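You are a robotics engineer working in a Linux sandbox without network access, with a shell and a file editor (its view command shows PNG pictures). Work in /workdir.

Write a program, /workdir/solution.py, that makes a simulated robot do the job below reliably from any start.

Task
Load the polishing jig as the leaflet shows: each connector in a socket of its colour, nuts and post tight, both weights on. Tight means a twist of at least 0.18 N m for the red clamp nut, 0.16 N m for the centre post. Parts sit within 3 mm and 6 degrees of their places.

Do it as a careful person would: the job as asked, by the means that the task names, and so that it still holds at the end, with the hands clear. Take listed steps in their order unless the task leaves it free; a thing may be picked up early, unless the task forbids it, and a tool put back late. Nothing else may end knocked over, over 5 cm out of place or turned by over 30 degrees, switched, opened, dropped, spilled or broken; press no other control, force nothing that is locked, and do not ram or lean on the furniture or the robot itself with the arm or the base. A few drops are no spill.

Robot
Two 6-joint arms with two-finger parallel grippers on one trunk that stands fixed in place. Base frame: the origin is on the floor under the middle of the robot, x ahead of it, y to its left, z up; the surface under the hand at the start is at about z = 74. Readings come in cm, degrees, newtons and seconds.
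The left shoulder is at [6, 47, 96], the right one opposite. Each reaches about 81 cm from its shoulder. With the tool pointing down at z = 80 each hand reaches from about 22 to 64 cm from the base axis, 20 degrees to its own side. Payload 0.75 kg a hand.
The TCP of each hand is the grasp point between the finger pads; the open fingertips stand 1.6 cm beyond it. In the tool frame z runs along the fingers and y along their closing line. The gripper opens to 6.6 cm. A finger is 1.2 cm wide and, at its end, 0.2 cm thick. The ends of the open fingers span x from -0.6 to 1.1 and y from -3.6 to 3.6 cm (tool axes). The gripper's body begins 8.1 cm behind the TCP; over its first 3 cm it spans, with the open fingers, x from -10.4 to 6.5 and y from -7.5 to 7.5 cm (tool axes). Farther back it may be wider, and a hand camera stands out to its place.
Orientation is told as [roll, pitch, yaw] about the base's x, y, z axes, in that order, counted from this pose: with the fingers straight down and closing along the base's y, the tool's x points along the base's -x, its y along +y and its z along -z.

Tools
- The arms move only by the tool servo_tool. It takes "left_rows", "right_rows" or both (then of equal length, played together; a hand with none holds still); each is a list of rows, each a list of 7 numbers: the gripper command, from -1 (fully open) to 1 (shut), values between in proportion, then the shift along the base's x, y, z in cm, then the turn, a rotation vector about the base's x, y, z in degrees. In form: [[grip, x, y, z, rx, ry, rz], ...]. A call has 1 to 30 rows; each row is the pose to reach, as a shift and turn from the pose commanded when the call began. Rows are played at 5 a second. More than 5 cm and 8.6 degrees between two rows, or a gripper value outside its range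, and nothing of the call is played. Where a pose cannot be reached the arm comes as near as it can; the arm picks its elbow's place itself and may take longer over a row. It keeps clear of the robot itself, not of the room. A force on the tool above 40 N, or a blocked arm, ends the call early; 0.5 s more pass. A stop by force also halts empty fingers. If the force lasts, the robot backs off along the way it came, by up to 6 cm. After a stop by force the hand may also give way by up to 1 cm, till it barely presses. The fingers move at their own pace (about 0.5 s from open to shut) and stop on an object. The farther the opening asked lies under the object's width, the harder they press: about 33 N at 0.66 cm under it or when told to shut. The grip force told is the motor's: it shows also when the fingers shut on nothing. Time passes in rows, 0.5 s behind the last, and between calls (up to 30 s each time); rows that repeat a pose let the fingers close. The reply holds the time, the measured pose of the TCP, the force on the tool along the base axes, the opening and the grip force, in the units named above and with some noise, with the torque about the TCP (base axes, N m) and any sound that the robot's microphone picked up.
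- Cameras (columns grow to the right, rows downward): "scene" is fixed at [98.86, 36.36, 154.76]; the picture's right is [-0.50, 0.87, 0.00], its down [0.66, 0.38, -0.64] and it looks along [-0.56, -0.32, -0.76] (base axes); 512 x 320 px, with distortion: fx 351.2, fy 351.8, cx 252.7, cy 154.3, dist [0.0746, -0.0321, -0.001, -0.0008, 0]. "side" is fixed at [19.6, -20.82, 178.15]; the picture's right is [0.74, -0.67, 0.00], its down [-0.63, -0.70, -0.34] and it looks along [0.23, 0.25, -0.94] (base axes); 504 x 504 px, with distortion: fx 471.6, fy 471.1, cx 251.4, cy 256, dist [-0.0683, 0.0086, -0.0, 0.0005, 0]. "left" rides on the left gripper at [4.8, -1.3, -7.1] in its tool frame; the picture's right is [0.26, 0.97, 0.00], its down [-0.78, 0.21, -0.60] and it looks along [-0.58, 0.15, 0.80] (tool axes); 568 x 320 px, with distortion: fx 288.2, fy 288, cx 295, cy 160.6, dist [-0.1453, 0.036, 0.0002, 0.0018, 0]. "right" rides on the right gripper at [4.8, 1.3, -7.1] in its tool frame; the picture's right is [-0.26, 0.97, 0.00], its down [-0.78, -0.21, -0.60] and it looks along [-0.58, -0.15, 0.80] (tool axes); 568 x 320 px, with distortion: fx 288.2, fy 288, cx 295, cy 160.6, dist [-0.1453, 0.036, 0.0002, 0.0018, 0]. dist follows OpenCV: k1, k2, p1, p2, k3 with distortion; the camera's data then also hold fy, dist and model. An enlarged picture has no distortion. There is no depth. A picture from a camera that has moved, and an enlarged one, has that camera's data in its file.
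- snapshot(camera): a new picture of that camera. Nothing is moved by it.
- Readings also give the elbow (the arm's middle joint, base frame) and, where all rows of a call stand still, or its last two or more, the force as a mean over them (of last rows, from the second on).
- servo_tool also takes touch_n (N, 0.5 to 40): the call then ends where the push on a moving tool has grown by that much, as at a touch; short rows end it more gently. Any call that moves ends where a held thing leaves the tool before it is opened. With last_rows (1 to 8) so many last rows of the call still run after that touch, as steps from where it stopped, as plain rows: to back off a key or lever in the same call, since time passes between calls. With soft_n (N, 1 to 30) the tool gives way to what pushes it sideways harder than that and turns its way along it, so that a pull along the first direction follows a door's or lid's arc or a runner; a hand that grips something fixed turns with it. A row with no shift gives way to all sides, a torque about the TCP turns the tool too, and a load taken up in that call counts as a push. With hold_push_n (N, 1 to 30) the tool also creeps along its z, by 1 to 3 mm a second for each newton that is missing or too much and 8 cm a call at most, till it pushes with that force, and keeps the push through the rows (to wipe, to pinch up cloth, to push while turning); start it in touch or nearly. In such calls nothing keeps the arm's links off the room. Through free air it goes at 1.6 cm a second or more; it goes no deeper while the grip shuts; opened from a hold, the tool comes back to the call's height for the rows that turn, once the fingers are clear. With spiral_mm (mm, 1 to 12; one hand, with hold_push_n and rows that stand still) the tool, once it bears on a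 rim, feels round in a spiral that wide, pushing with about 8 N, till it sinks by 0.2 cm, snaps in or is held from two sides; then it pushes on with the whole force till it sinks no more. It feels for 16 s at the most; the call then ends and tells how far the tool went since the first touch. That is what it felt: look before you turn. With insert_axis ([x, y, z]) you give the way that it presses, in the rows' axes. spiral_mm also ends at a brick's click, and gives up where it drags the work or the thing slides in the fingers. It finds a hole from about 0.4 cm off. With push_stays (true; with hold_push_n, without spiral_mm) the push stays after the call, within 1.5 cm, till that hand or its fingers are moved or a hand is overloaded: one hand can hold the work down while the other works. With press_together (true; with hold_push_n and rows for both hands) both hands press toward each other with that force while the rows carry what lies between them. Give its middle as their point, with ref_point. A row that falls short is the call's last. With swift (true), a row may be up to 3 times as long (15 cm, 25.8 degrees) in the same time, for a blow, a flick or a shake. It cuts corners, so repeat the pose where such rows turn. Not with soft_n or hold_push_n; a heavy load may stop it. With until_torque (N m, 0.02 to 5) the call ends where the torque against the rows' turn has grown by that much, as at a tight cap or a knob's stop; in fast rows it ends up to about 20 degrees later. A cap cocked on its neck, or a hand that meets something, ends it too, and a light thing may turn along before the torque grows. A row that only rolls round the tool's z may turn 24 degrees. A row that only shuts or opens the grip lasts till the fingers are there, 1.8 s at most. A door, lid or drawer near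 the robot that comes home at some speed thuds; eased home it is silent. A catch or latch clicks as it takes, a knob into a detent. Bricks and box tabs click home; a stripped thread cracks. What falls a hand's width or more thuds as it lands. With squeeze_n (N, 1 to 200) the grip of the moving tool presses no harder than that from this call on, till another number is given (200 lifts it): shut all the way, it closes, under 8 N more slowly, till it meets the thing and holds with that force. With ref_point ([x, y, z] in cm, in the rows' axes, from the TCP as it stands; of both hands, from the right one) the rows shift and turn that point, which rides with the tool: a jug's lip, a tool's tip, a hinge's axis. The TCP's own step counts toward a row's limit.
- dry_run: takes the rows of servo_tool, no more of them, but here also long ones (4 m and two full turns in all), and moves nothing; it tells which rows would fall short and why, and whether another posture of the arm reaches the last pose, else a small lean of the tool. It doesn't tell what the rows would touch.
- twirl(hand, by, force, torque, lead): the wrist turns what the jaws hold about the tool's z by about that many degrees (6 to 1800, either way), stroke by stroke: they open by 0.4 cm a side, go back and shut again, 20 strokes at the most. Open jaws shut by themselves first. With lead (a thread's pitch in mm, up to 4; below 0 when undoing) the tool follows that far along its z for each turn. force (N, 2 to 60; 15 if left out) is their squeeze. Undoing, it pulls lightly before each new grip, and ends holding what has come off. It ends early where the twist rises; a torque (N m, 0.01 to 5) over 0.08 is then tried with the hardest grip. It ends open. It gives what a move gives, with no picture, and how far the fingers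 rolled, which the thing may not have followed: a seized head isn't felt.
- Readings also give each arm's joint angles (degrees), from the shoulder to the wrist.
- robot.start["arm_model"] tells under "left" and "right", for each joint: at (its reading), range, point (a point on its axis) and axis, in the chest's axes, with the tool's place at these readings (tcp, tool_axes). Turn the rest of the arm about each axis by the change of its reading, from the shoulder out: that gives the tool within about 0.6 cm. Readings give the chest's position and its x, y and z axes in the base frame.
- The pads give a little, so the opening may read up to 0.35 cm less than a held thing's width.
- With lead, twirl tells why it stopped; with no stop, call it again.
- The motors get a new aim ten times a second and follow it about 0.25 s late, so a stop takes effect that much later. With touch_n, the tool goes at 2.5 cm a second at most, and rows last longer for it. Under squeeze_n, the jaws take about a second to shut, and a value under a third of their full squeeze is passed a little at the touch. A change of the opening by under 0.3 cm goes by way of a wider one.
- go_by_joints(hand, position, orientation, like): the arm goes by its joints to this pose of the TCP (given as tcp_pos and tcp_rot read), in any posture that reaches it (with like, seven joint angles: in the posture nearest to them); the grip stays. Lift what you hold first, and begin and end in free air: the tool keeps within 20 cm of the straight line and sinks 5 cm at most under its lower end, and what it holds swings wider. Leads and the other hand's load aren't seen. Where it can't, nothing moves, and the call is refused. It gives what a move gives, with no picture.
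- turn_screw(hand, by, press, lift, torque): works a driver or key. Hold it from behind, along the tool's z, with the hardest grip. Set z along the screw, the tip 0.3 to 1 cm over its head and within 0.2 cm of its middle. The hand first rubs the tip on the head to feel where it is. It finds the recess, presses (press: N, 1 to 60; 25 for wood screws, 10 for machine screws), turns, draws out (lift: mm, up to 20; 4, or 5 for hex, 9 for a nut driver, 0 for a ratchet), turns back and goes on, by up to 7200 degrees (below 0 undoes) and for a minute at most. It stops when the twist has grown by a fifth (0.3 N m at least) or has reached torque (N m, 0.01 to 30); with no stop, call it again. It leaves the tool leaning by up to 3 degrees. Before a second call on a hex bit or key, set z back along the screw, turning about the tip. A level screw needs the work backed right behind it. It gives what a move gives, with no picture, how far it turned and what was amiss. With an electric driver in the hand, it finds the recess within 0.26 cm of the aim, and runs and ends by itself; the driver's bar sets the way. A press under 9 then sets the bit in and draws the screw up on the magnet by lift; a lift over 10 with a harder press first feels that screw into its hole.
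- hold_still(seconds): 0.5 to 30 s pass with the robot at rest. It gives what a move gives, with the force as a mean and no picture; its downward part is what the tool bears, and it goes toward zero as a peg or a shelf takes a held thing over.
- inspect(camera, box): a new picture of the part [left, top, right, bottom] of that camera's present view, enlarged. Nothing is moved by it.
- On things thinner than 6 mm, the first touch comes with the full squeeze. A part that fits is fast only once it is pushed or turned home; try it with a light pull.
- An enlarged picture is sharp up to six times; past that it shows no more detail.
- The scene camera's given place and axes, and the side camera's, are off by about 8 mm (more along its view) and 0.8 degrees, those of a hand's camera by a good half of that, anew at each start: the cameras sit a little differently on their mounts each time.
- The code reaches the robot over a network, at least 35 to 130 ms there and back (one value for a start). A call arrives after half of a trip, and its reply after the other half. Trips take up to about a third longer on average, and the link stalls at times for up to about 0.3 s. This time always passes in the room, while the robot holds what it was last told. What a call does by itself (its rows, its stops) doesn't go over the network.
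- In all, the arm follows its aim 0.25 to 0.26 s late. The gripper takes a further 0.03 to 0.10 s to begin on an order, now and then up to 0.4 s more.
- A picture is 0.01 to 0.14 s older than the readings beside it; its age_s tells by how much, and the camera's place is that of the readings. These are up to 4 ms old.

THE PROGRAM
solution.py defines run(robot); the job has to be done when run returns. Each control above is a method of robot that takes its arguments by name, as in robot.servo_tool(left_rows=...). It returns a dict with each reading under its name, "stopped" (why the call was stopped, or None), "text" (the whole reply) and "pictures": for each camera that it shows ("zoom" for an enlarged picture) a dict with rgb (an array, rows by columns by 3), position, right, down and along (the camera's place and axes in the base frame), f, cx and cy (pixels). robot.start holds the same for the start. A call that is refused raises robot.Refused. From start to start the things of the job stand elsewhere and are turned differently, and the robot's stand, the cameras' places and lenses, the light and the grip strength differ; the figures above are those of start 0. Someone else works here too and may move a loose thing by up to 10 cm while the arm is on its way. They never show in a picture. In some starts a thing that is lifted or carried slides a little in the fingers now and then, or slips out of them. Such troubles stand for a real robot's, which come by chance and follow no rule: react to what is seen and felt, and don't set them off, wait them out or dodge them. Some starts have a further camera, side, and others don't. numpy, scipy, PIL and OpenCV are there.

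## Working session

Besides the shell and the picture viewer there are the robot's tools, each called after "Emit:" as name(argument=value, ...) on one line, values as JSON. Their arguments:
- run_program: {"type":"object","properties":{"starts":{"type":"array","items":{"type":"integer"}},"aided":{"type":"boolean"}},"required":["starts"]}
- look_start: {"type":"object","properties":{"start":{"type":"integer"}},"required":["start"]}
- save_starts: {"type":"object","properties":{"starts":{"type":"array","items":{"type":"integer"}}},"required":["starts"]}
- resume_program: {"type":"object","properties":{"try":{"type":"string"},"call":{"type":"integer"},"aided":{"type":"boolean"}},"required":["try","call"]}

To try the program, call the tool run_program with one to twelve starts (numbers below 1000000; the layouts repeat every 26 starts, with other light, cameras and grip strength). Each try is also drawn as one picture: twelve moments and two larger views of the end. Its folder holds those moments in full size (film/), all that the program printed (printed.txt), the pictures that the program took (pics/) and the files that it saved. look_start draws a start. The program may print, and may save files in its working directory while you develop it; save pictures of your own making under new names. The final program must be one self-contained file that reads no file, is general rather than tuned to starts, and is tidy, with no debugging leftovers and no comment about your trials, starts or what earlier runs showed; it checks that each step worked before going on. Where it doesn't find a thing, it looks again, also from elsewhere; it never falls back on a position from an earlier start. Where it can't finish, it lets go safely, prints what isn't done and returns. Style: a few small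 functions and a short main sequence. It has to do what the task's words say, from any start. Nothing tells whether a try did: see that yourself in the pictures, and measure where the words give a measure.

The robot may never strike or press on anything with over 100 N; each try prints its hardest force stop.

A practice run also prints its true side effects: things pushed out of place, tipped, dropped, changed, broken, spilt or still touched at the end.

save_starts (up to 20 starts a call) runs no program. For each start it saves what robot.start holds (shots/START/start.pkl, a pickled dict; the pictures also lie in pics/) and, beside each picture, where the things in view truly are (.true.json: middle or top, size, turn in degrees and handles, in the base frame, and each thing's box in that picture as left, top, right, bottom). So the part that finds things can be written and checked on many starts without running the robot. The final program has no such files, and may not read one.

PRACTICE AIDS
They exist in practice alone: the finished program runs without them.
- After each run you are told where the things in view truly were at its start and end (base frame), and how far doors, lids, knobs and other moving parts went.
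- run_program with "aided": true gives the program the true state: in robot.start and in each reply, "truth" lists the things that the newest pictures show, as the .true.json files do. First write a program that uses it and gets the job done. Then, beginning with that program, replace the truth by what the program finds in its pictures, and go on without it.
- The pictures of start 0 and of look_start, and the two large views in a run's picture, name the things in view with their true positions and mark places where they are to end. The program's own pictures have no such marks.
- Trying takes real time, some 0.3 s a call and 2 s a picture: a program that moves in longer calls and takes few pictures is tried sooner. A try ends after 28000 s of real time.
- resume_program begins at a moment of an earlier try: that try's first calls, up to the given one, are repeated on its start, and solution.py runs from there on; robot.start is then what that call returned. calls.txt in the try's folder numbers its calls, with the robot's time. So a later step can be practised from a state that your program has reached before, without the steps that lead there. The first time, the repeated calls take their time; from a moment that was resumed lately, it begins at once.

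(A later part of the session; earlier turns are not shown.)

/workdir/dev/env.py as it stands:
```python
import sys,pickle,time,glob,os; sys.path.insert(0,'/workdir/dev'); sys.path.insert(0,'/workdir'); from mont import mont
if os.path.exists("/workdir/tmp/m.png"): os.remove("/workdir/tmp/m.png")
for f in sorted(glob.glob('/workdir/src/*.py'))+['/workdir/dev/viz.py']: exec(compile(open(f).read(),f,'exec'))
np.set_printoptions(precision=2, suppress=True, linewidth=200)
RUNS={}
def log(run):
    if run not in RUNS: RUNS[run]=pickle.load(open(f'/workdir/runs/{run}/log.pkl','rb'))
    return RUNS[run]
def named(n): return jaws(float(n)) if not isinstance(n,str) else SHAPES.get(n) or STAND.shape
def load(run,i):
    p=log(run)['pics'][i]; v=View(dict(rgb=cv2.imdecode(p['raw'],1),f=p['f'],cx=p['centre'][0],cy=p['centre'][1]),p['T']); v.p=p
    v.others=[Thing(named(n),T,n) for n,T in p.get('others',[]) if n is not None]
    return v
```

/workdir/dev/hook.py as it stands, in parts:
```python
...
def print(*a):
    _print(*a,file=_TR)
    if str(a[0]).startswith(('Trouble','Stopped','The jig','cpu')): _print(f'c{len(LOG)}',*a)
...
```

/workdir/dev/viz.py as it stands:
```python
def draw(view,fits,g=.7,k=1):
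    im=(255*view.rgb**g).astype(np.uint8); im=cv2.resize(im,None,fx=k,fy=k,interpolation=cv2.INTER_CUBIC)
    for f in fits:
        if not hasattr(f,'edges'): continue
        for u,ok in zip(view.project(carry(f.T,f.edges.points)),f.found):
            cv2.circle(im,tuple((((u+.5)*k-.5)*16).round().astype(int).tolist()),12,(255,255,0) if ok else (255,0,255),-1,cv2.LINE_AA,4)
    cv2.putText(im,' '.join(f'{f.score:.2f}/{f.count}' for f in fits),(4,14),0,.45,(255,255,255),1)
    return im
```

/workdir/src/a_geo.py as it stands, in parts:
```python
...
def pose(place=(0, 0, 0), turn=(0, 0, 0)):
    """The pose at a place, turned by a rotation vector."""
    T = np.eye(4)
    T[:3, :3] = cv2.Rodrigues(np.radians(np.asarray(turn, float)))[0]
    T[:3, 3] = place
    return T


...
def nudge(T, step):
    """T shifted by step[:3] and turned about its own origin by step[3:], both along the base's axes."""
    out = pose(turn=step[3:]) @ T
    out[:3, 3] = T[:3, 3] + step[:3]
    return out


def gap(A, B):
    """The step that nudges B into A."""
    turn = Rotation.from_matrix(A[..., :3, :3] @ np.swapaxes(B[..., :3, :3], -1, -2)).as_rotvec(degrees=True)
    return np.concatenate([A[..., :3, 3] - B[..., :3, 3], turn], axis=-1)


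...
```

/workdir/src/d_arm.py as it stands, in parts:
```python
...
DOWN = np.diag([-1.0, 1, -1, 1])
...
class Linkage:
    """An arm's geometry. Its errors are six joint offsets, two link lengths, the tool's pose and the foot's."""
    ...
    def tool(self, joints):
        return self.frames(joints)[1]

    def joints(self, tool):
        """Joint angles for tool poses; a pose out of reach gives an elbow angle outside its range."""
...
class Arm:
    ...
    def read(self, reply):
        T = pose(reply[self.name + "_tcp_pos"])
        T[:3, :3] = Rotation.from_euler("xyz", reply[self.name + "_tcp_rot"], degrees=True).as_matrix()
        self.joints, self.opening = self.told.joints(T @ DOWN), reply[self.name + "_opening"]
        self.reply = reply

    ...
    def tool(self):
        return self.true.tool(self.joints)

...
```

View /workdir/tmp/m.png

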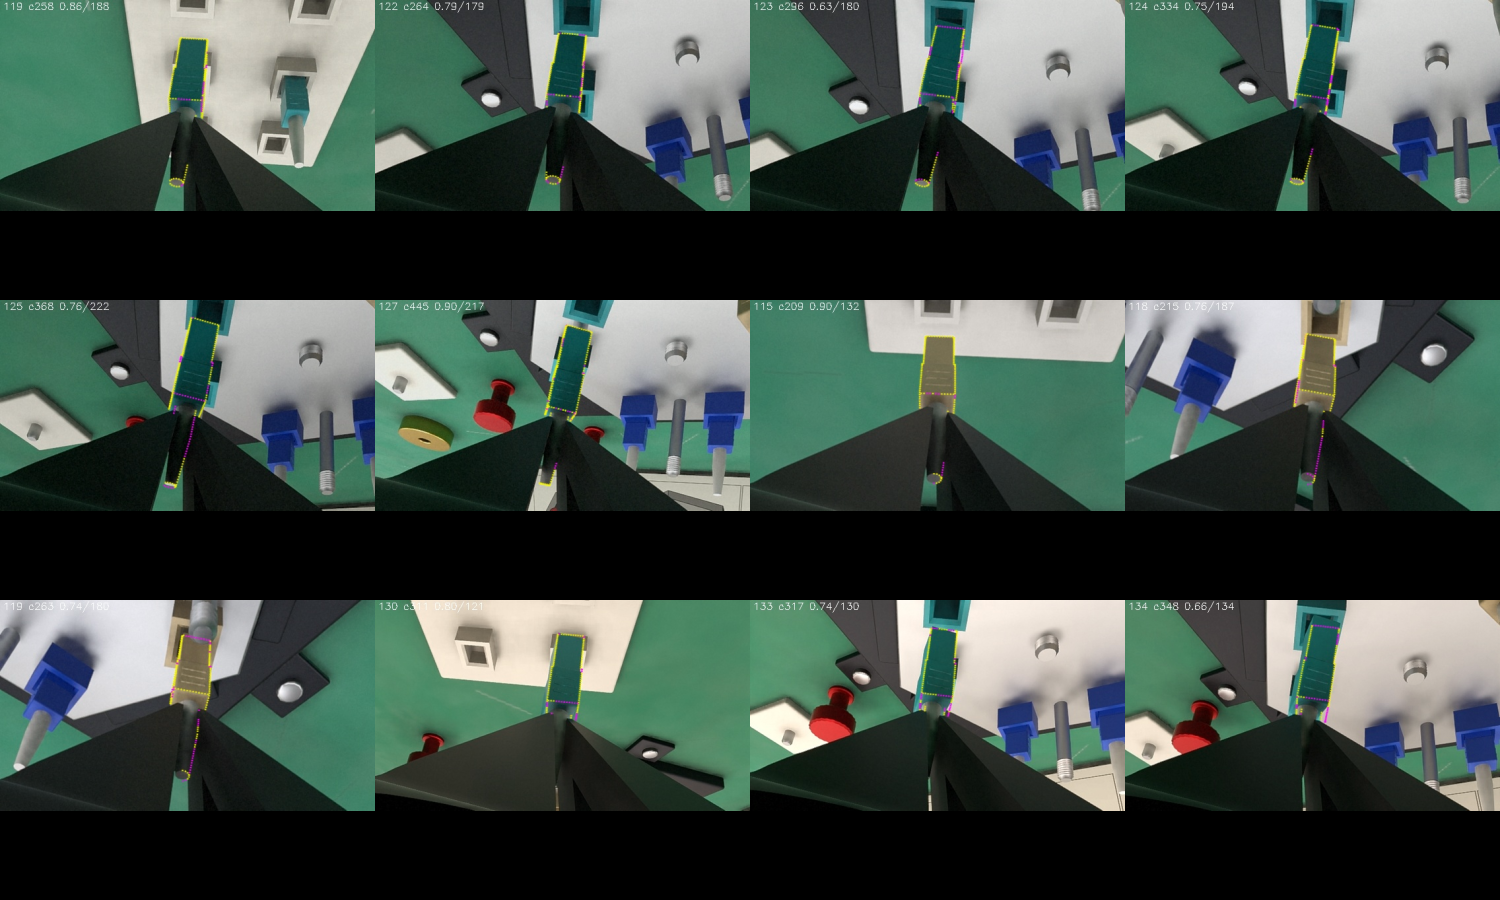

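```bash
cd /workdir && cat dev/plot.py; cat > tmp/fr.py <<'E'
exec(open('/workdir/dev/env.py').read())
def rd(o,n):
    T=pose(o[n+'_tcp_pos']); T[:3,:3]=Rotation.from_euler('xyz',o[n+'_tcp_rot'],degrees=True).as_matrix(); return T@DOWN
def moves(run,upto=9999):
    L=log(run)['log']; aim={}; q0={}; out=[]
    for i,c in enumerate(L[:upto]):
        kw,o=c['kw'],c['o']
        if c['call']=='go_by_joints':
            T=pose(kw['position']); T[:3,:3]=Rotation.from_euler('xyz',kw['orientation'],degrees=True).as_matrix(); aim[kw['hand']]=T@DOWN
        for n in('left','right'):
            K=Linkage(1 if n=='right' else -1)
            if n+'_tcp_pos' not in o: continue
            q=K.joints(rd(o,n))
            if n+'_rows' in kw:
                if o['stopped']: return out
                r=np.array(kw[n+'_rows']); a0=K.joints(aim[n]); aim[n]=nudge(aim[n],r[-1,1:]); a1=K.joints(aim[n])
                out.append(dict(i=i+1,n=n,rows=len(r),a0=a0,a1=a1,q0=q0[n],q1=q,F=o[n+'_ft_force'],J=np.delete(o[n+'_joint angles'],2),op=o[n+'_opening'],g=r[-1,0]))
            q0[n]=q
    return out
if __name__=='__main__':
  M=moves('026_start0')
  for m in [m for m in M if m['n']=='left' and 300<m['i']<345]:
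    print(m['i'],m['rows'],'da',m['a1']-m['a0'],'dq',m['q1']-m['q0'],'lead',m['a1']-m['q1'],'Jerr',m['J']-m['q1'])
E
python3 tmp/fr.py
```

```text
import numpy as np, cv2
COL=[(200,0,0),(0,0,220),(0,150,0),(0,140,220),(160,0,160),(120,120,0),(0,0,0),(128,128,128)]
def panel(series,w=600,h=260,title='',line=True):
    im=np.full((h,w,3),255,np.uint8)
    S=[(np.arange(len(s)),np.asarray(s,float)) if not isinstance(s,tuple) else (np.asarray(s[0],float),np.asarray(s[1],float)) for s in series]
    x0=min(np.nanmin(s[0]) for s in S); x1=max(np.nanmax(s[0]) for s in S)+1e-9; y0=min(np.nanmin(s[1]) for s in S); y1=max(np.nanmax(s[1]) for s in S)+1e-9
    X=lambda x:(55+(x-x0)/(x1-x0)*(w-65)); Y=lambda y:(h-20-(y-y0)/(y1-y0)*(h-35))
    def ticks(a,b):
        st=10**np.floor(np.log10((b-a)/3)); st*=5 if (b-a)/st>20 else 2 if (b-a)/st>8 else 1
        return np.arange(np.ceil(a/st)*st,b,st)
    for y in ticks(y0,y1): cv2.line(im,(55,int(Y(y))),(w,int(Y(y))),(220,)*3); cv2.putText(im,f'{y:.4g}' if abs(y)>1e-9 else '0',(2,int(Y(y))+4),0,0.4,(0,0,0))
    for x in ticks(x0,x1): cv2.line(im,(int(X(x)),0),(int(X(x)),h-20),(220,)*3); cv2.putText(im,f'{x:.4g}' if abs(x)>1e-9 else '0',(int(X(x))-8,h-5),0,0.4,(0,0,0))
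    for (x,y),c in zip(S,COL*5):
        ok=np.isfinite(y); P=np.c_[X(x[ok]),Y(y[ok])].round().astype(np.int32)
        if line: cv2.polylines(im,[P],False,c,1,cv2.LINE_AA)
        for p in P: cv2.circle(im,tuple(map(int,p)),2,c,-1)
    cv2.putText(im,title,(60,12),0,0.45,(0,0,0)); return im
def save(ps,cols=2,out='tmp/p.png'):
    ps=list(ps)
    while len(ps)%cols: ps.append(np.full_like(ps[0],255))
    cv2.imwrite(out,np.vstack([np.hstack(ps[i:i+cols]) for i in range(0,len(ps),cols)]))
301 3 da [ 0.09  1.54 -0.05 -0.32 -0.18  0.31] dq [ 0.01  0.24 -0.07  0.24 -0.5   0.  ] lead [-0.   -0.39 -0.43  0.15 -0.25 -0.32] Jerr [-0.02 -0.02 -0.   -0.02 -0.01 -0.06]
302 3 da [ 0.01 -1.32 -0.07 -0.37  0.63  0.27] dq [ 0.   -0.04 -0.6  -0.21  1.07 -0.01] lead [ 0.01 -1.67  0.1  -0.   -0.69 -0.04] Jerr [-0.02  0.02 -0.   -0.01  0.12 -0.04]
303 3 da [ 0.    1.62 -0.6   0.31  0.16 -0.01] dq [ 0.05  0.52 -0.2   0.08 -0.14  0.08] lead [-0.04 -0.57 -0.3   0.22 -0.4  -0.14] Jerr [-0.07 -0.   -0.    0.01 -0.04 -0.03]
304 1 da [ 0.    0.22  0.    0.   -0.    0.  ] dq [ 0.01 -0.01  0.08  0.05 -0.18  0.06] lead [-0.05 -0.34 -0.39  0.18 -0.22 -0.2 ] Jerr [-0.08  0.01 -0.09  0.16  0.14 -0.19]
305 1 da [0.   0.14 0.   0.   0.   0.  ] dq [-0.04  0.02 -0.04  0.18  0.01 -0.17] lead [-0.01 -0.23 -0.35 -0.   -0.23 -0.03] Jerr [-0.04 -0.01 -0.05 -0.02  0.14 -0.02]
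306 1 da [ 0.    0.14 -0.    0.    0.   -0.  ] dq [-0.01  0.1  -0.14  0.01  0.04 -0.02] lead [ 0.   -0.19 -0.21 -0.01 -0.26 -0.01] Jerr [-0.03 -0.01 -0.01 -0.03 -0.   -0.  ]
307 1 da [ 0.    0.14 -0.    0.    0.   -0.  ] dq [ 0.    0.04 -0.04 -0.02 -0.09  0.01] lead [-0.   -0.1  -0.16  0.01 -0.17 -0.02] Jerr [-0.03  0.05 -0.06 -0.01  0.09 -0.01]
308 1 da [-0.    0.14  0.   -0.   -0.    0.  ] dq [ 0.02  0.03 -0.06 -0.08  0.03  0.16] lead [-0.02  0.01 -0.1   0.09 -0.2  -0.19] Jerr [-0.05  0.01  0.    0.07  0.06 -0.18]
309 1 da [ 0.    0.14  0.   -0.   -0.    0.  ] dq [-0.04  0.02  0.02  0.14 -0.26 -0.15] lead [ 0.03  0.12 -0.12 -0.05  0.06 -0.04] Jerr [-0.01 -0.01 -0.02 -0.06  0.12 -0.03]
310 1 da [-0.02 -0.37 -0.38 -0.23  0.6  -0.28] dq [ 0.04  0.05 -0.21 -0.2   0.49 -0.07] lead [-0.03 -0.3  -0.29 -0.08  0.17 -0.24] Jerr [ 0.06 -0.06 -0.01  0.04  0.03 -0.06]
311 1 da [ 0.04  0.34 -0.21 -0.13  0.03  0.51] dq [ 0.   -0.01  0.08 -0.02 -0.17  0.02] lead [ 0.01  0.05 -0.58 -0.18  0.36  0.25] Jerr [ 0.05  0.05 -0.09 -0.04  0.2  -0.07]
312 3 da [-0.36 -4.49  2.11  0.98 -1.24 -1.11] dq [-0.04 -1.6   1.42  0.17 -0.35 -0.1 ] lead [-0.31 -2.84  0.11  0.63 -0.53 -0.76] Jerr [-0.    0.05 -0.01 -0.    0.14 -0.08]
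313 3 da [-0.08  2.93  0.02  0.05 -0.43 -0.11] dq [-0.29  0.53  0.32  0.53 -0.68 -0.64] lead [-0.1  -0.44 -0.19  0.14 -0.29 -0.23] Jerr [-0.02  0.02 -0.03  0.06  0.02 -0.14]
314 1 da [ 0.    0.08  0.    0.   -0.   -0.  ] dq [-0.01  0.01  0.03 -0.03 -0.24  0.  ] lead [-0.08 -0.36 -0.23  0.17 -0.05 -0.23] Jerr [-0.    0.01 -0.06  0.09  0.06 -0.14]
315 1 da [ 0.    0.14  0.   -0.    0.    0.  ] dq [-0.04  0.24 -0.02  0.17  0.18 -0.24] lead [-0.04 -0.47 -0.2   0.   -0.22  0.  ] Jerr [ 0.04  0.07 -0.14  0.02  0.18 -0.1 ]
316 1 da [-0.    0.14 -0.    0.    0.   -0.  ] dq [-0.01  0.01 -0.03  0.01  0.01 -0.01] lead [-0.04 -0.34 -0.18 -0.   -0.24  0.01] Jerr [ 0.04  0.06 -0.11  0.01  0.17  0.01]
317 1 da [-0.    0.14 -0.    0.    0.   -0.  ] dq [-0.    0.08 -0.11  0.    0.03 -0.  ] lead [-0.03 -0.28 -0.06 -0.01 -0.27  0.02] Jerr [ 0.05 -0.02 -0.    0.01  0.03  0.01]
318 1 da [ 0.04  0.15 -0.44  0.39 -0.37 -0.39] dq [-0.05  0.42 -0.68  0.12  0.24 -0.05] lead [ 0.06 -0.55  0.18  0.26 -0.89 -0.32] Jerr [-0.01 -0.04  0.07 -0.01 -0.01 -0.04]
319 1 da [-0.05  0.59 -0.68  0.19  0.77 -0.18] dq [-0.03  0.25 -0.5   0.06  0.46 -0.06] lead [ 0.04 -0.21  0.    0.39 -0.57 -0.43] Jerr [ 0.02 -0.09  0.08 -0.07 -0.06 -0.08]
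320 3 da [ 0.36 -4.16  1.09 -0.93  0.04  1.07] dq [ 0.1  -1.36  0.51 -0.49  0.18  0.42] lead [ 0.3  -3.01  0.59 -0.05 -0.72  0.22] Jerr [ 0.02 -0.02  0.07  0.02 -0.05 -0.1 ]
321 3 da [ 0.09  2.87  0.14 -0.05 -0.49  0.12] dq [ 0.09  0.23  0.78 -0.12 -0.81  0.28] lead [ 0.3  -0.38 -0.05  0.02 -0.4   0.05] Jerr [-0.06  0.05 -0.11  0.14  0.16 -0.18]
322 3 da [-0.29 -1.37 -0.45  0.87  0.63 -0.91] dq [ 0.01  0.11 -0.66  0.94  1.08 -0.94] lead [-0.   -1.87  0.16 -0.04 -0.86  0.08] Jerr [ 0.02 -0.07  0.04  0.01 -0.02 -0.13]
323 3 da [ 0.01  1.77 -0.66 -0.34  0.1   0.33] dq [-0.03  0.44 -0.17 -0.22 -0.47  0.4 ] lead [ 0.04 -0.53 -0.33 -0.16 -0.29  0.02] Jerr [ 0.06 -0.01 -0.09 -0.07  0.15  0.07]
324 3 da [-0.03 -1.23 -0.17  0.41  0.62 -0.45] dq [-0.    0.02 -0.6  -0.02  1.   -0.41] lead [ 0.01 -1.78  0.1   0.27 -0.67 -0.02] Jerr [ 0.06 -0.03  0.   -0.04  0.05  0.08]
325 3 da [-0.    1.54 -0.6   0.02  0.26  0.33] dq [ 0.    0.3  -0.22  0.41 -0.15  0.32] lead [ 0.01 -0.55 -0.28 -0.12 -0.26 -0.01] Jerr [ 0.06  0.07 -0.07 -0.06  0.09  0.07]
326 3 da [ 0.   -1.22 -0.22 -0.32  0.65 -0.32] dq [ 0.02  0.02 -0.06 -0.45  0.41 -0.17] lead [-0.01 -1.79 -0.44  0.01 -0.02 -0.17] Jerr [ 0.04  0.05 -0.01 -0.01  0.08  0.04]
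327 1 da [ 0.    1.39 -0.   -0.    0.    0.  ] dq [-0.    0.24 -0.37  0.12  0.31  0.01] lead [-0.01 -0.64 -0.07 -0.11 -0.34 -0.18] Jerr [ 0.04  0.01  0.06 -0.03 -0.03 -0.07]
328 1 da [ 0.    0.14 -0.    0.    0.   -0.  ] dq [ 0.    0.09 -0.02 -0.17 -0.05 -0.05] lead [-0.01 -0.59 -0.05  0.05 -0.29 -0.12] Jerr [ 0.04  0.02 -0.02 -0.06  0.02  0.08]
329 1 da [-0.    0.14  0.   -0.   -0.    0.  ] dq [ 0.02 -0.03  0.16 -0.16 -0.12  0.14] lead [-0.03 -0.42 -0.21  0.22 -0.17 -0.26] Jerr [ 0.02  0.05 -0.18  0.1   0.13 -0.06]
330 1 da [ 0.    0.14 -0.    0.    0.   -0.  ] dq [-0.01  0.01 -0.03  0.01  0.01 -0.01] lead [-0.02 -0.3  -0.18  0.21 -0.18 -0.25] Jerr [ 0.03  0.04 -0.16  0.09  0.12 -0.05]
331 1 da [ 0.03  0.11 -0.32  0.18 -0.33  0.45] dq [-0.    0.08 -0.16  0.01 -0.15  0.51] lead [ 0.01 -0.27 -0.34  0.38 -0.37 -0.31] Jerr [ 0.03  0.06 -0.1  -0.02  0.07 -0.06]
332 1 da [-0.    0.26 -0.16  0.01  0.21 -0.31] dq [-0.01  0.13 -0.25  0.07  0.24 -0.5 ] lead [ 0.02 -0.14 -0.25  0.33 -0.39 -0.12] Jerr [-0.06  0.13 -0.14  0.12  0.23 -0.16]
333 3 da [ 0.2  -4.52  2.42 -0.78 -1.64  0.76] dq [ 0.   -1.85  2.   -0.31 -1.44  0.27] lead [ 0.21 -2.82  0.17 -0.14 -0.59  0.37] Jerr [ 0.04 -0.02  0.05  0.02  0.07 -0.13]
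335 3 da [ 1.05 -1.    3.94 -5.54 -6.08  8.29] dq [ 1.06 -1.    3.92 -5.74 -6.1   8.65] lead [ 0.21 -2.82  0.2   0.06 -0.57  0.  ] Jerr [-0.02 -0.03 -0.06  0.07  0.07 -0.08]
336 3 da [-0.2   2.72 -0.7   0.56  0.42 -0.63] dq [-0.01  0.01  0.17  0.9   0.   -0.98] lead [ 0.02 -0.11 -0.67 -0.28 -0.16  0.36] Jerr [-0.01 -0.04 -0.03 -0.13  0.06  0.1 ]
337 1 da [-0.01  0.11  0.17 -0.24 -0.35  0.24] dq [ 0.04  0.2   0.08 -0.08 -0.27  0.11] lead [-0.03 -0.19 -0.58 -0.44 -0.24  0.48] Jerr [-0.05  0.06 -0.11  0.04  0.13 -0.11]
338 3 da [ 0.04 -1.44  0.08 -0.19  0.36  0.19] dq [-0.04  0.12 -0.23 -0.72  0.42  0.9 ] lead [ 0.05 -1.75 -0.27  0.09 -0.3  -0.23] Jerr [-0.01 -0.05  0.03 -0.14  0.02  0.09]
339 1 da [-0.04  0.12 -0.23  0.48 -0.08 -0.44] dq [ 0.05 -0.06  0.05  0.72 -0.1  -0.63] lead [-0.04 -1.57 -0.55 -0.16 -0.29 -0.04] Jerr [-0.06  0.01 -0.02  0.14  0.11 -0.08]
340 1 da [ 0.05 -0.06  0.05 -0.48  0.12  0.42] dq [-0.05 -0.02 -0.06  0.27 -0.05 -0.36] lead [ 0.06 -1.61 -0.44 -0.91 -0.11  0.74] Jerr [-0.02  0.03 -0.06 -0.03  0.16 -0.02]
341 1 da [-0.05 -0.02 -0.06  0.2   0.29 -0.18] dq [ 0.    0.   -0.19 -0.06  0.4   0.05] lead [ 0.01 -1.64 -0.31 -0.65 -0.23  0.51] Jerr [-0.02  0.02 -0.07  0.03  0.06 -0.07]
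342 1 da [ 0.    1.52  0.   -0.    0.    0.  ] dq [ 0.02  0.13  0.09 -0.44 -0.46  0.29] lead [-0.01 -0.25 -0.4  -0.22  0.23  0.22] Jerr [-0.04  0.1  -0.16 -0.03  0.12 -0.06]
343 1 da [-0.    0.14  0.    0.    0.   -0.  ] dq [-0.01  0.27 -0.15 -0.05  0.39  0.32] lead [-0.   -0.38 -0.25 -0.17 -0.16 -0.09] Jerr [-0.03  0.03 -0.01 -0.09  0.03  0.02]
344 1 da [ 0.    0.14 -0.    0.   -0.    0.  ] dq [ 0.    0.01  0.   -0.   -0.01  0.  ] lead [-0.   -0.26 -0.26 -0.17 -0.14 -0.1 ] Jerr [-0.03  0.02 -0.01 -0.08  0.04  0.02]
```

```bash
cd /workdir && cat > tmp/fr2.py <<'E'
exec(open('/workdir/tmp/fr.py').read().split("if __name__")[0])
M=moves(sys.argv[1]); 
for a,b in eval(sys.argv[2]):
  for m in [m for m in M if a<=m['i']<=b]:
    K=Linkage(1 if m['n']=='right' else -1); T=K.tool(m['q1'])@pose((0.3,0,4)); T0=K.tool(m['q0'])@pose((0.3,0,4))
    print(m['i'],m['rows'],'da',m['a1']-m['a0'],'dq',m['q1']-m['q0'],'lead',m['a1']-m['q1'],'dx',gap(T,T0)[:3],m['F'][2])
  print()
E
python3 tmp/fr2.py 026_start0 '[(133,143),(193,200),(229,239),(511,519),(548,559)]'
```

```text
133 17 da [  4.76  21.15 -38.09  -7.59  14.04  14.18] dq [  4.52  21.35 -37.9   -7.23  13.75  13.55] lead [ 0.19 -0.55 -0.76  0.18  0.05  0.13] dx [ 3.55 -8.35 -1.76] -0.2
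136 2 da [-0.03  0.58  0.99  0.52 -1.07 -1.07] dq [ 0.    0.59  0.35  0.71 -0.8  -1.08] lead [ 0.16 -0.55 -0.12 -0.02 -0.21  0.15] dx [-0.12 -0.12 -0.74] 1.6
137 3 da [-0.15 -1.04 -0.38  0.01 -0.28  0.12] dq [-0.04  0.14 -0.02 -0.02 -0.42  0.21] lead [ 0.05 -1.74 -0.48  0.02 -0.08  0.05] dx [ 0.15 -0.02 -0.09] 3.4
138 3 da [-0.04 -1.54 -0.02  0.15  0.49 -0.28] dq [ 0.01 -0.2  -0.07  0.08  0.49 -0.23] lead [ 0.   -3.08 -0.43  0.08 -0.07  0.01] dx [-0.12  0.    0.22] -1.6
139 1 da [ 0.    2.96 -0.   -0.    0.    0.  ] dq [-0.05  0.36 -0.29  0.22  0.09 -0.19] lead [ 0.05 -0.48 -0.15 -0.14 -0.16  0.19] dx [-0.01 -0.01 -0.22] 3.8
140 1 da [ 0.    0.13  0.    0.   -0.   -0.  ] dq [ 0.02  0.06 -0.07 -0.06 -0.03 -0.03] lead [ 0.03 -0.4  -0.07 -0.08 -0.13  0.22] dx [ 0.01 -0.02 -0.02] 3.7
141 1 da [-0.    0.13  0.    0.   -0.   -0.  ] dq [-0.02  0.12  0.14  0.2  -0.28 -0.12] lead [ 0.05 -0.4  -0.21 -0.28  0.14  0.34] dx [-0.   -0.02 -0.18] 2.6
142 1 da [ 0.    0.13 -0.   -0.    0.    0.  ] dq [-0.01  0.05  0.32  0.04 -0.37 -0.05] lead [ 0.06 -0.31 -0.53 -0.33  0.51  0.39] dx [ 0.    0.03 -0.21] 2.3
143 1 da [ 0.    0.13  0.   -0.   -0.   -0.  ] dq [-0.   -0.04  0.12  0.02  0.07 -0.04] lead [ 0.06 -0.15 -0.65 -0.35  0.44  0.43] dx [-0.06  0.03 -0.04] 1.8

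194 10 da [-5.22  4.14 -5.    0.73 -0.59 -5.43] dq [-4.92  3.86 -4.35  0.53 -1.17 -5.32] lead [-0.18 -0.21 -0.68 -0.06  0.24 -0.05] dx [ 4.54  2.36 -1.56] 1.6
197 3 da [-0.3   0.97 -0.44  0.63 -0.52 -0.24] dq [-0.32  0.86 -0.09  0.44 -0.54 -0.26] lead [-0.15 -0.1  -1.03  0.14  0.27 -0.03] dx [ 0.11  0.13 -0.88] 0.7
198 3 da [ 0.16 -1.53  0.53 -0.27  0.22  0.31] dq [ 0.01 -0.06  0.08 -0.02  0.5   0.32] lead [ 0.   -1.57 -0.58 -0.12 -0.01 -0.04] dx [-0.14  0.18 -0.01] -1.1
199 1 da [-0.    1.47 -0.    0.    0.   -0.  ] dq [-0.02  0.25 -0.26 -0.06 -0.13 -0.  ] lead [ 0.02 -0.36 -0.32 -0.06  0.12 -0.04] dx [ 0.1  -0.05 -0.11] 1.6
200 1 da [ 0.    0.14  0.   -0.   -0.    0.  ] dq [0.   0.47 0.08 0.06 0.02 0.02] lead [ 0.02 -0.68 -0.4  -0.12  0.1  -0.06] dx [-0.15  0.13 -0.56] 0.6

231 3 da [-0.16  0.49  1.27  0.29 -1.52  0.05] dq [-0.09  0.3   1.05  0.13 -1.68  0.05] lead [-0.21 -0.25 -0.45  0.18  0.03 -0.21] dx [-0.01 -0.03 -0.82] 1.3
232 3 da [ 0.22 -1.38 -0.05 -0.53 -0.44  0.56] dq [-0.03  0.03 -0.07 -0.07 -0.56  0.18] lead [ 0.04 -1.66 -0.43 -0.28  0.15  0.17] dx [ 0.19 -0.18  0.06] -0.5
233 1 da [-0.03  0.03 -0.07  0.07  0.45 -0.19] dq [ 0.05 -0.06  0.09 -0.1   0.26  0.01] lead [-0.04 -1.57 -0.59 -0.11  0.35 -0.03] dx [-0.09  0.1  -0.  ] -1.7
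234 1 da [ 0.05 -0.06  0.09 -0.14 -0.04  0.25] dq [-0.01  0.02 -0.07  0.03  0.18 -0.03] lead [ 0.02 -1.65 -0.43 -0.28  0.13  0.25] dx [-0.03  0.04 -0.  ] -1.0
235 1 da [-0.    1.55  0.   -0.   -0.    0.  ] dq [ 0.01  0.05  0.1  -0.26 -0.02  0.26] lead [ 0.   -0.15 -0.54 -0.01  0.15 -0.01] dx [ 0.03  0.1  -0.09] 0.2
236 1 da [ 0.    0.15  0.    0.    0.   -0.  ] dq [ 0.04  0.14 -0.03  0.01  0.04  0.06] lead [-0.03 -0.14 -0.51 -0.02  0.11 -0.07] dx [-0.06  0.01 -0.13] 2.0
237 1 da [ 0.    0.15 -0.    0.   -0.    0.  ] dq [ 0.01  0.03 -0.03 -0.    0.01  0.  ] lead [-0.04 -0.03 -0.48 -0.02  0.1  -0.08] dx [ 0.   -0.01 -0.01] 1.8
238 1 da [-0.    0.15  0.    0.    0.    0.  ] dq [ 0.01  0.14  0.03 -0.   -0.19 -0.05] lead [-0.05 -0.02 -0.51 -0.02  0.29 -0.02] dx [-0.   -0.02 -0.15] 1.9
239 1 da [ 0.    0.15 -0.    0.    0.   -0.  ] dq [ 0.02  0.41 -0.22  0.05  0.24  0.04] lead [-0.07 -0.28 -0.29 -0.07  0.04 -0.06] dx [-0.09  0.06 -0.32] 1.0

513 3 da [-0.02  0.66  1.01 -0.49 -1.33 -0.36] dq [ 0.02  0.68  1.34 -0.35 -1.88  0.04] lead [-0.1  -0.16 -0.7  -0.08  0.29 -0.41] dx [-0.16  0.12 -1.36] 1.5
514 3 da [ 0.12 -1.42  0.2   0.39 -0.88  0.09] dq [-0.04  0.01  0.05  0.48 -0.64 -0.4 ] lead [ 0.05 -1.59 -0.55 -0.17  0.04  0.08] dx [ 0.02 -0.22  0.05] -0.7
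515 1 da [-0.04  0.01  0.05 -0.31  0.23  0.32] dq [ 0.02 -0.03  0.1  -0.29 -0.09  0.16] lead [ 0.   -1.55 -0.6  -0.19  0.36  0.24] dx [0.04 0.04 0.  ] -1.1
516 1 da [ 0.02 -0.03  0.1   0.1  -0.06  0.26] dq [ 0.02  0.02 -0.07 -0.01  0.36  0.53] lead [-0.   -1.6  -0.43 -0.08 -0.05 -0.03] dx [-0.06  0.07 -0.05] -1.5
517 1 da [-0.    1.58  0.   -0.   -0.   -0.  ] dq [-0.    0.04  0.04  0.03  0.13  0.08] lead [-0.   -0.05 -0.47 -0.11 -0.18 -0.11] dx [-0.05  0.06 -0.1 ] 1.8
518 1 da [ 0.    0.13 -0.    0.    0.    0.  ] dq [ 0.01 -0.05  0.15 -0.09 -0.19  0.09] lead [-0.01  0.12 -0.62 -0.02  0.01 -0.2 ] dx [ 0.01 -0.   -0.01] 2.3
519 1 da [ 0.    0.13  0.   -0.   -0.    0.  ] dq [ 0.    0.08 -0.1   0.    0.02  0.  ] lead [-0.02  0.17 -0.52 -0.02 -0.01 -0.2 ] dx [ 0.01 -0.02 -0.03] 2.4

549 2 da [-0.46  1.53 -1.75  0.9   0.73 -0.7 ] dq [-0.33  1.58 -1.65  0.87  0.91 -0.84] lead [-0.19 -0.11 -1.19  0.26  0.16 -0.09] dx [ 0.04 -0.   -0.71] 0.6
550 3 da [ 0.22 -1.47  0.69 -0.3  -0.75  0.41] dq [-0.    0.2  -0.57 -0.32 -0.05  0.48] lead [ 0.04 -1.78  0.07  0.27 -0.55 -0.16] dx [ 0.23 -0.03  0.09] -1.8
551 3 da [-0.    0.2  -0.57  0.03  0.9  -0.17] dq [ 0.01 -0.07  0.13 -0.    0.61 -0.03] lead [ 0.02 -1.51 -0.63  0.3  -0.26 -0.3 ] dx [-0.27  0.1  -0.07] -0.8
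552 1 da [ 0.01 -0.07  0.13 -0.01 -0.52 -0.01] dq [-0.04  0.14 -0.5   0.09 -0.28 -0.07] lead [ 0.08 -1.72 -0.    0.2  -0.5  -0.24] dx [ 0.28 -0.13  0.22] -1.5
553 3 da [-0.04  0.14 -0.5  -0.24  0.89  0.53] dq [ 0.01 -0.04 -0.03 -0.21  0.66  0.45] lead [ 0.03 -1.54 -0.47  0.17 -0.27 -0.16] dx [-0.21  0.13 -0.05] -1.1
554 1 da [ 0.01 -0.04 -0.03  0.18 -0.35 -0.35] dq [ 0.01 -0.08  0.37  0.06 -0.52 -0.23] lead [ 0.03 -1.5  -0.87  0.28 -0.09 -0.28] dx [ 0.07 -0.02 -0.09] 0.0
555 1 da [ 0.    1.49 -0.    0.    0.    0.  ] dq [ 0.01  0.09 -0.03  0.06 -0.22 -0.3 ] lead [ 0.02 -0.1  -0.84  0.22  0.13  0.02] dx [ 0.06 -0.05 -0.05] 0.7
556 1 da [ 0.    0.13 -0.   -0.    0.    0.  ] dq [-0.02  0.13 -0.    0.11  0.25 -0.05] lead [ 0.04 -0.1  -0.84  0.11 -0.12  0.07] dx [-0.12  0.05 -0.16] -0.1
557 1 da [-0.    0.13  0.    0.   -0.   -0.  ] dq [ 0.02  0.05  0.45  0.13 -0.45 -0.1 ] lead [ 0.03 -0.02 -1.29 -0.02  0.32  0.17] dx [-0.04  0.01 -0.28] 1.7
558 1 da [ 0.    0.13  0.    0.   -0.   -0.  ] dq [-0.01 -0.02  0.23  0.15 -0.26 -0.25] lead [ 0.03  0.13 -1.51 -0.17  0.59  0.42] dx [ 0.   -0.02 -0.08] 1.6
559 1 da [ 0.    0.13  0.    0.   -0.   -0.  ] dq [ 0.02  0.74 -1.1  -0.33  1.09  0.57] lead [ 0.01 -0.48 -0.41  0.16 -0.5  -0.15] dx [-0.16  0.07 -0.32] -0.3
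```

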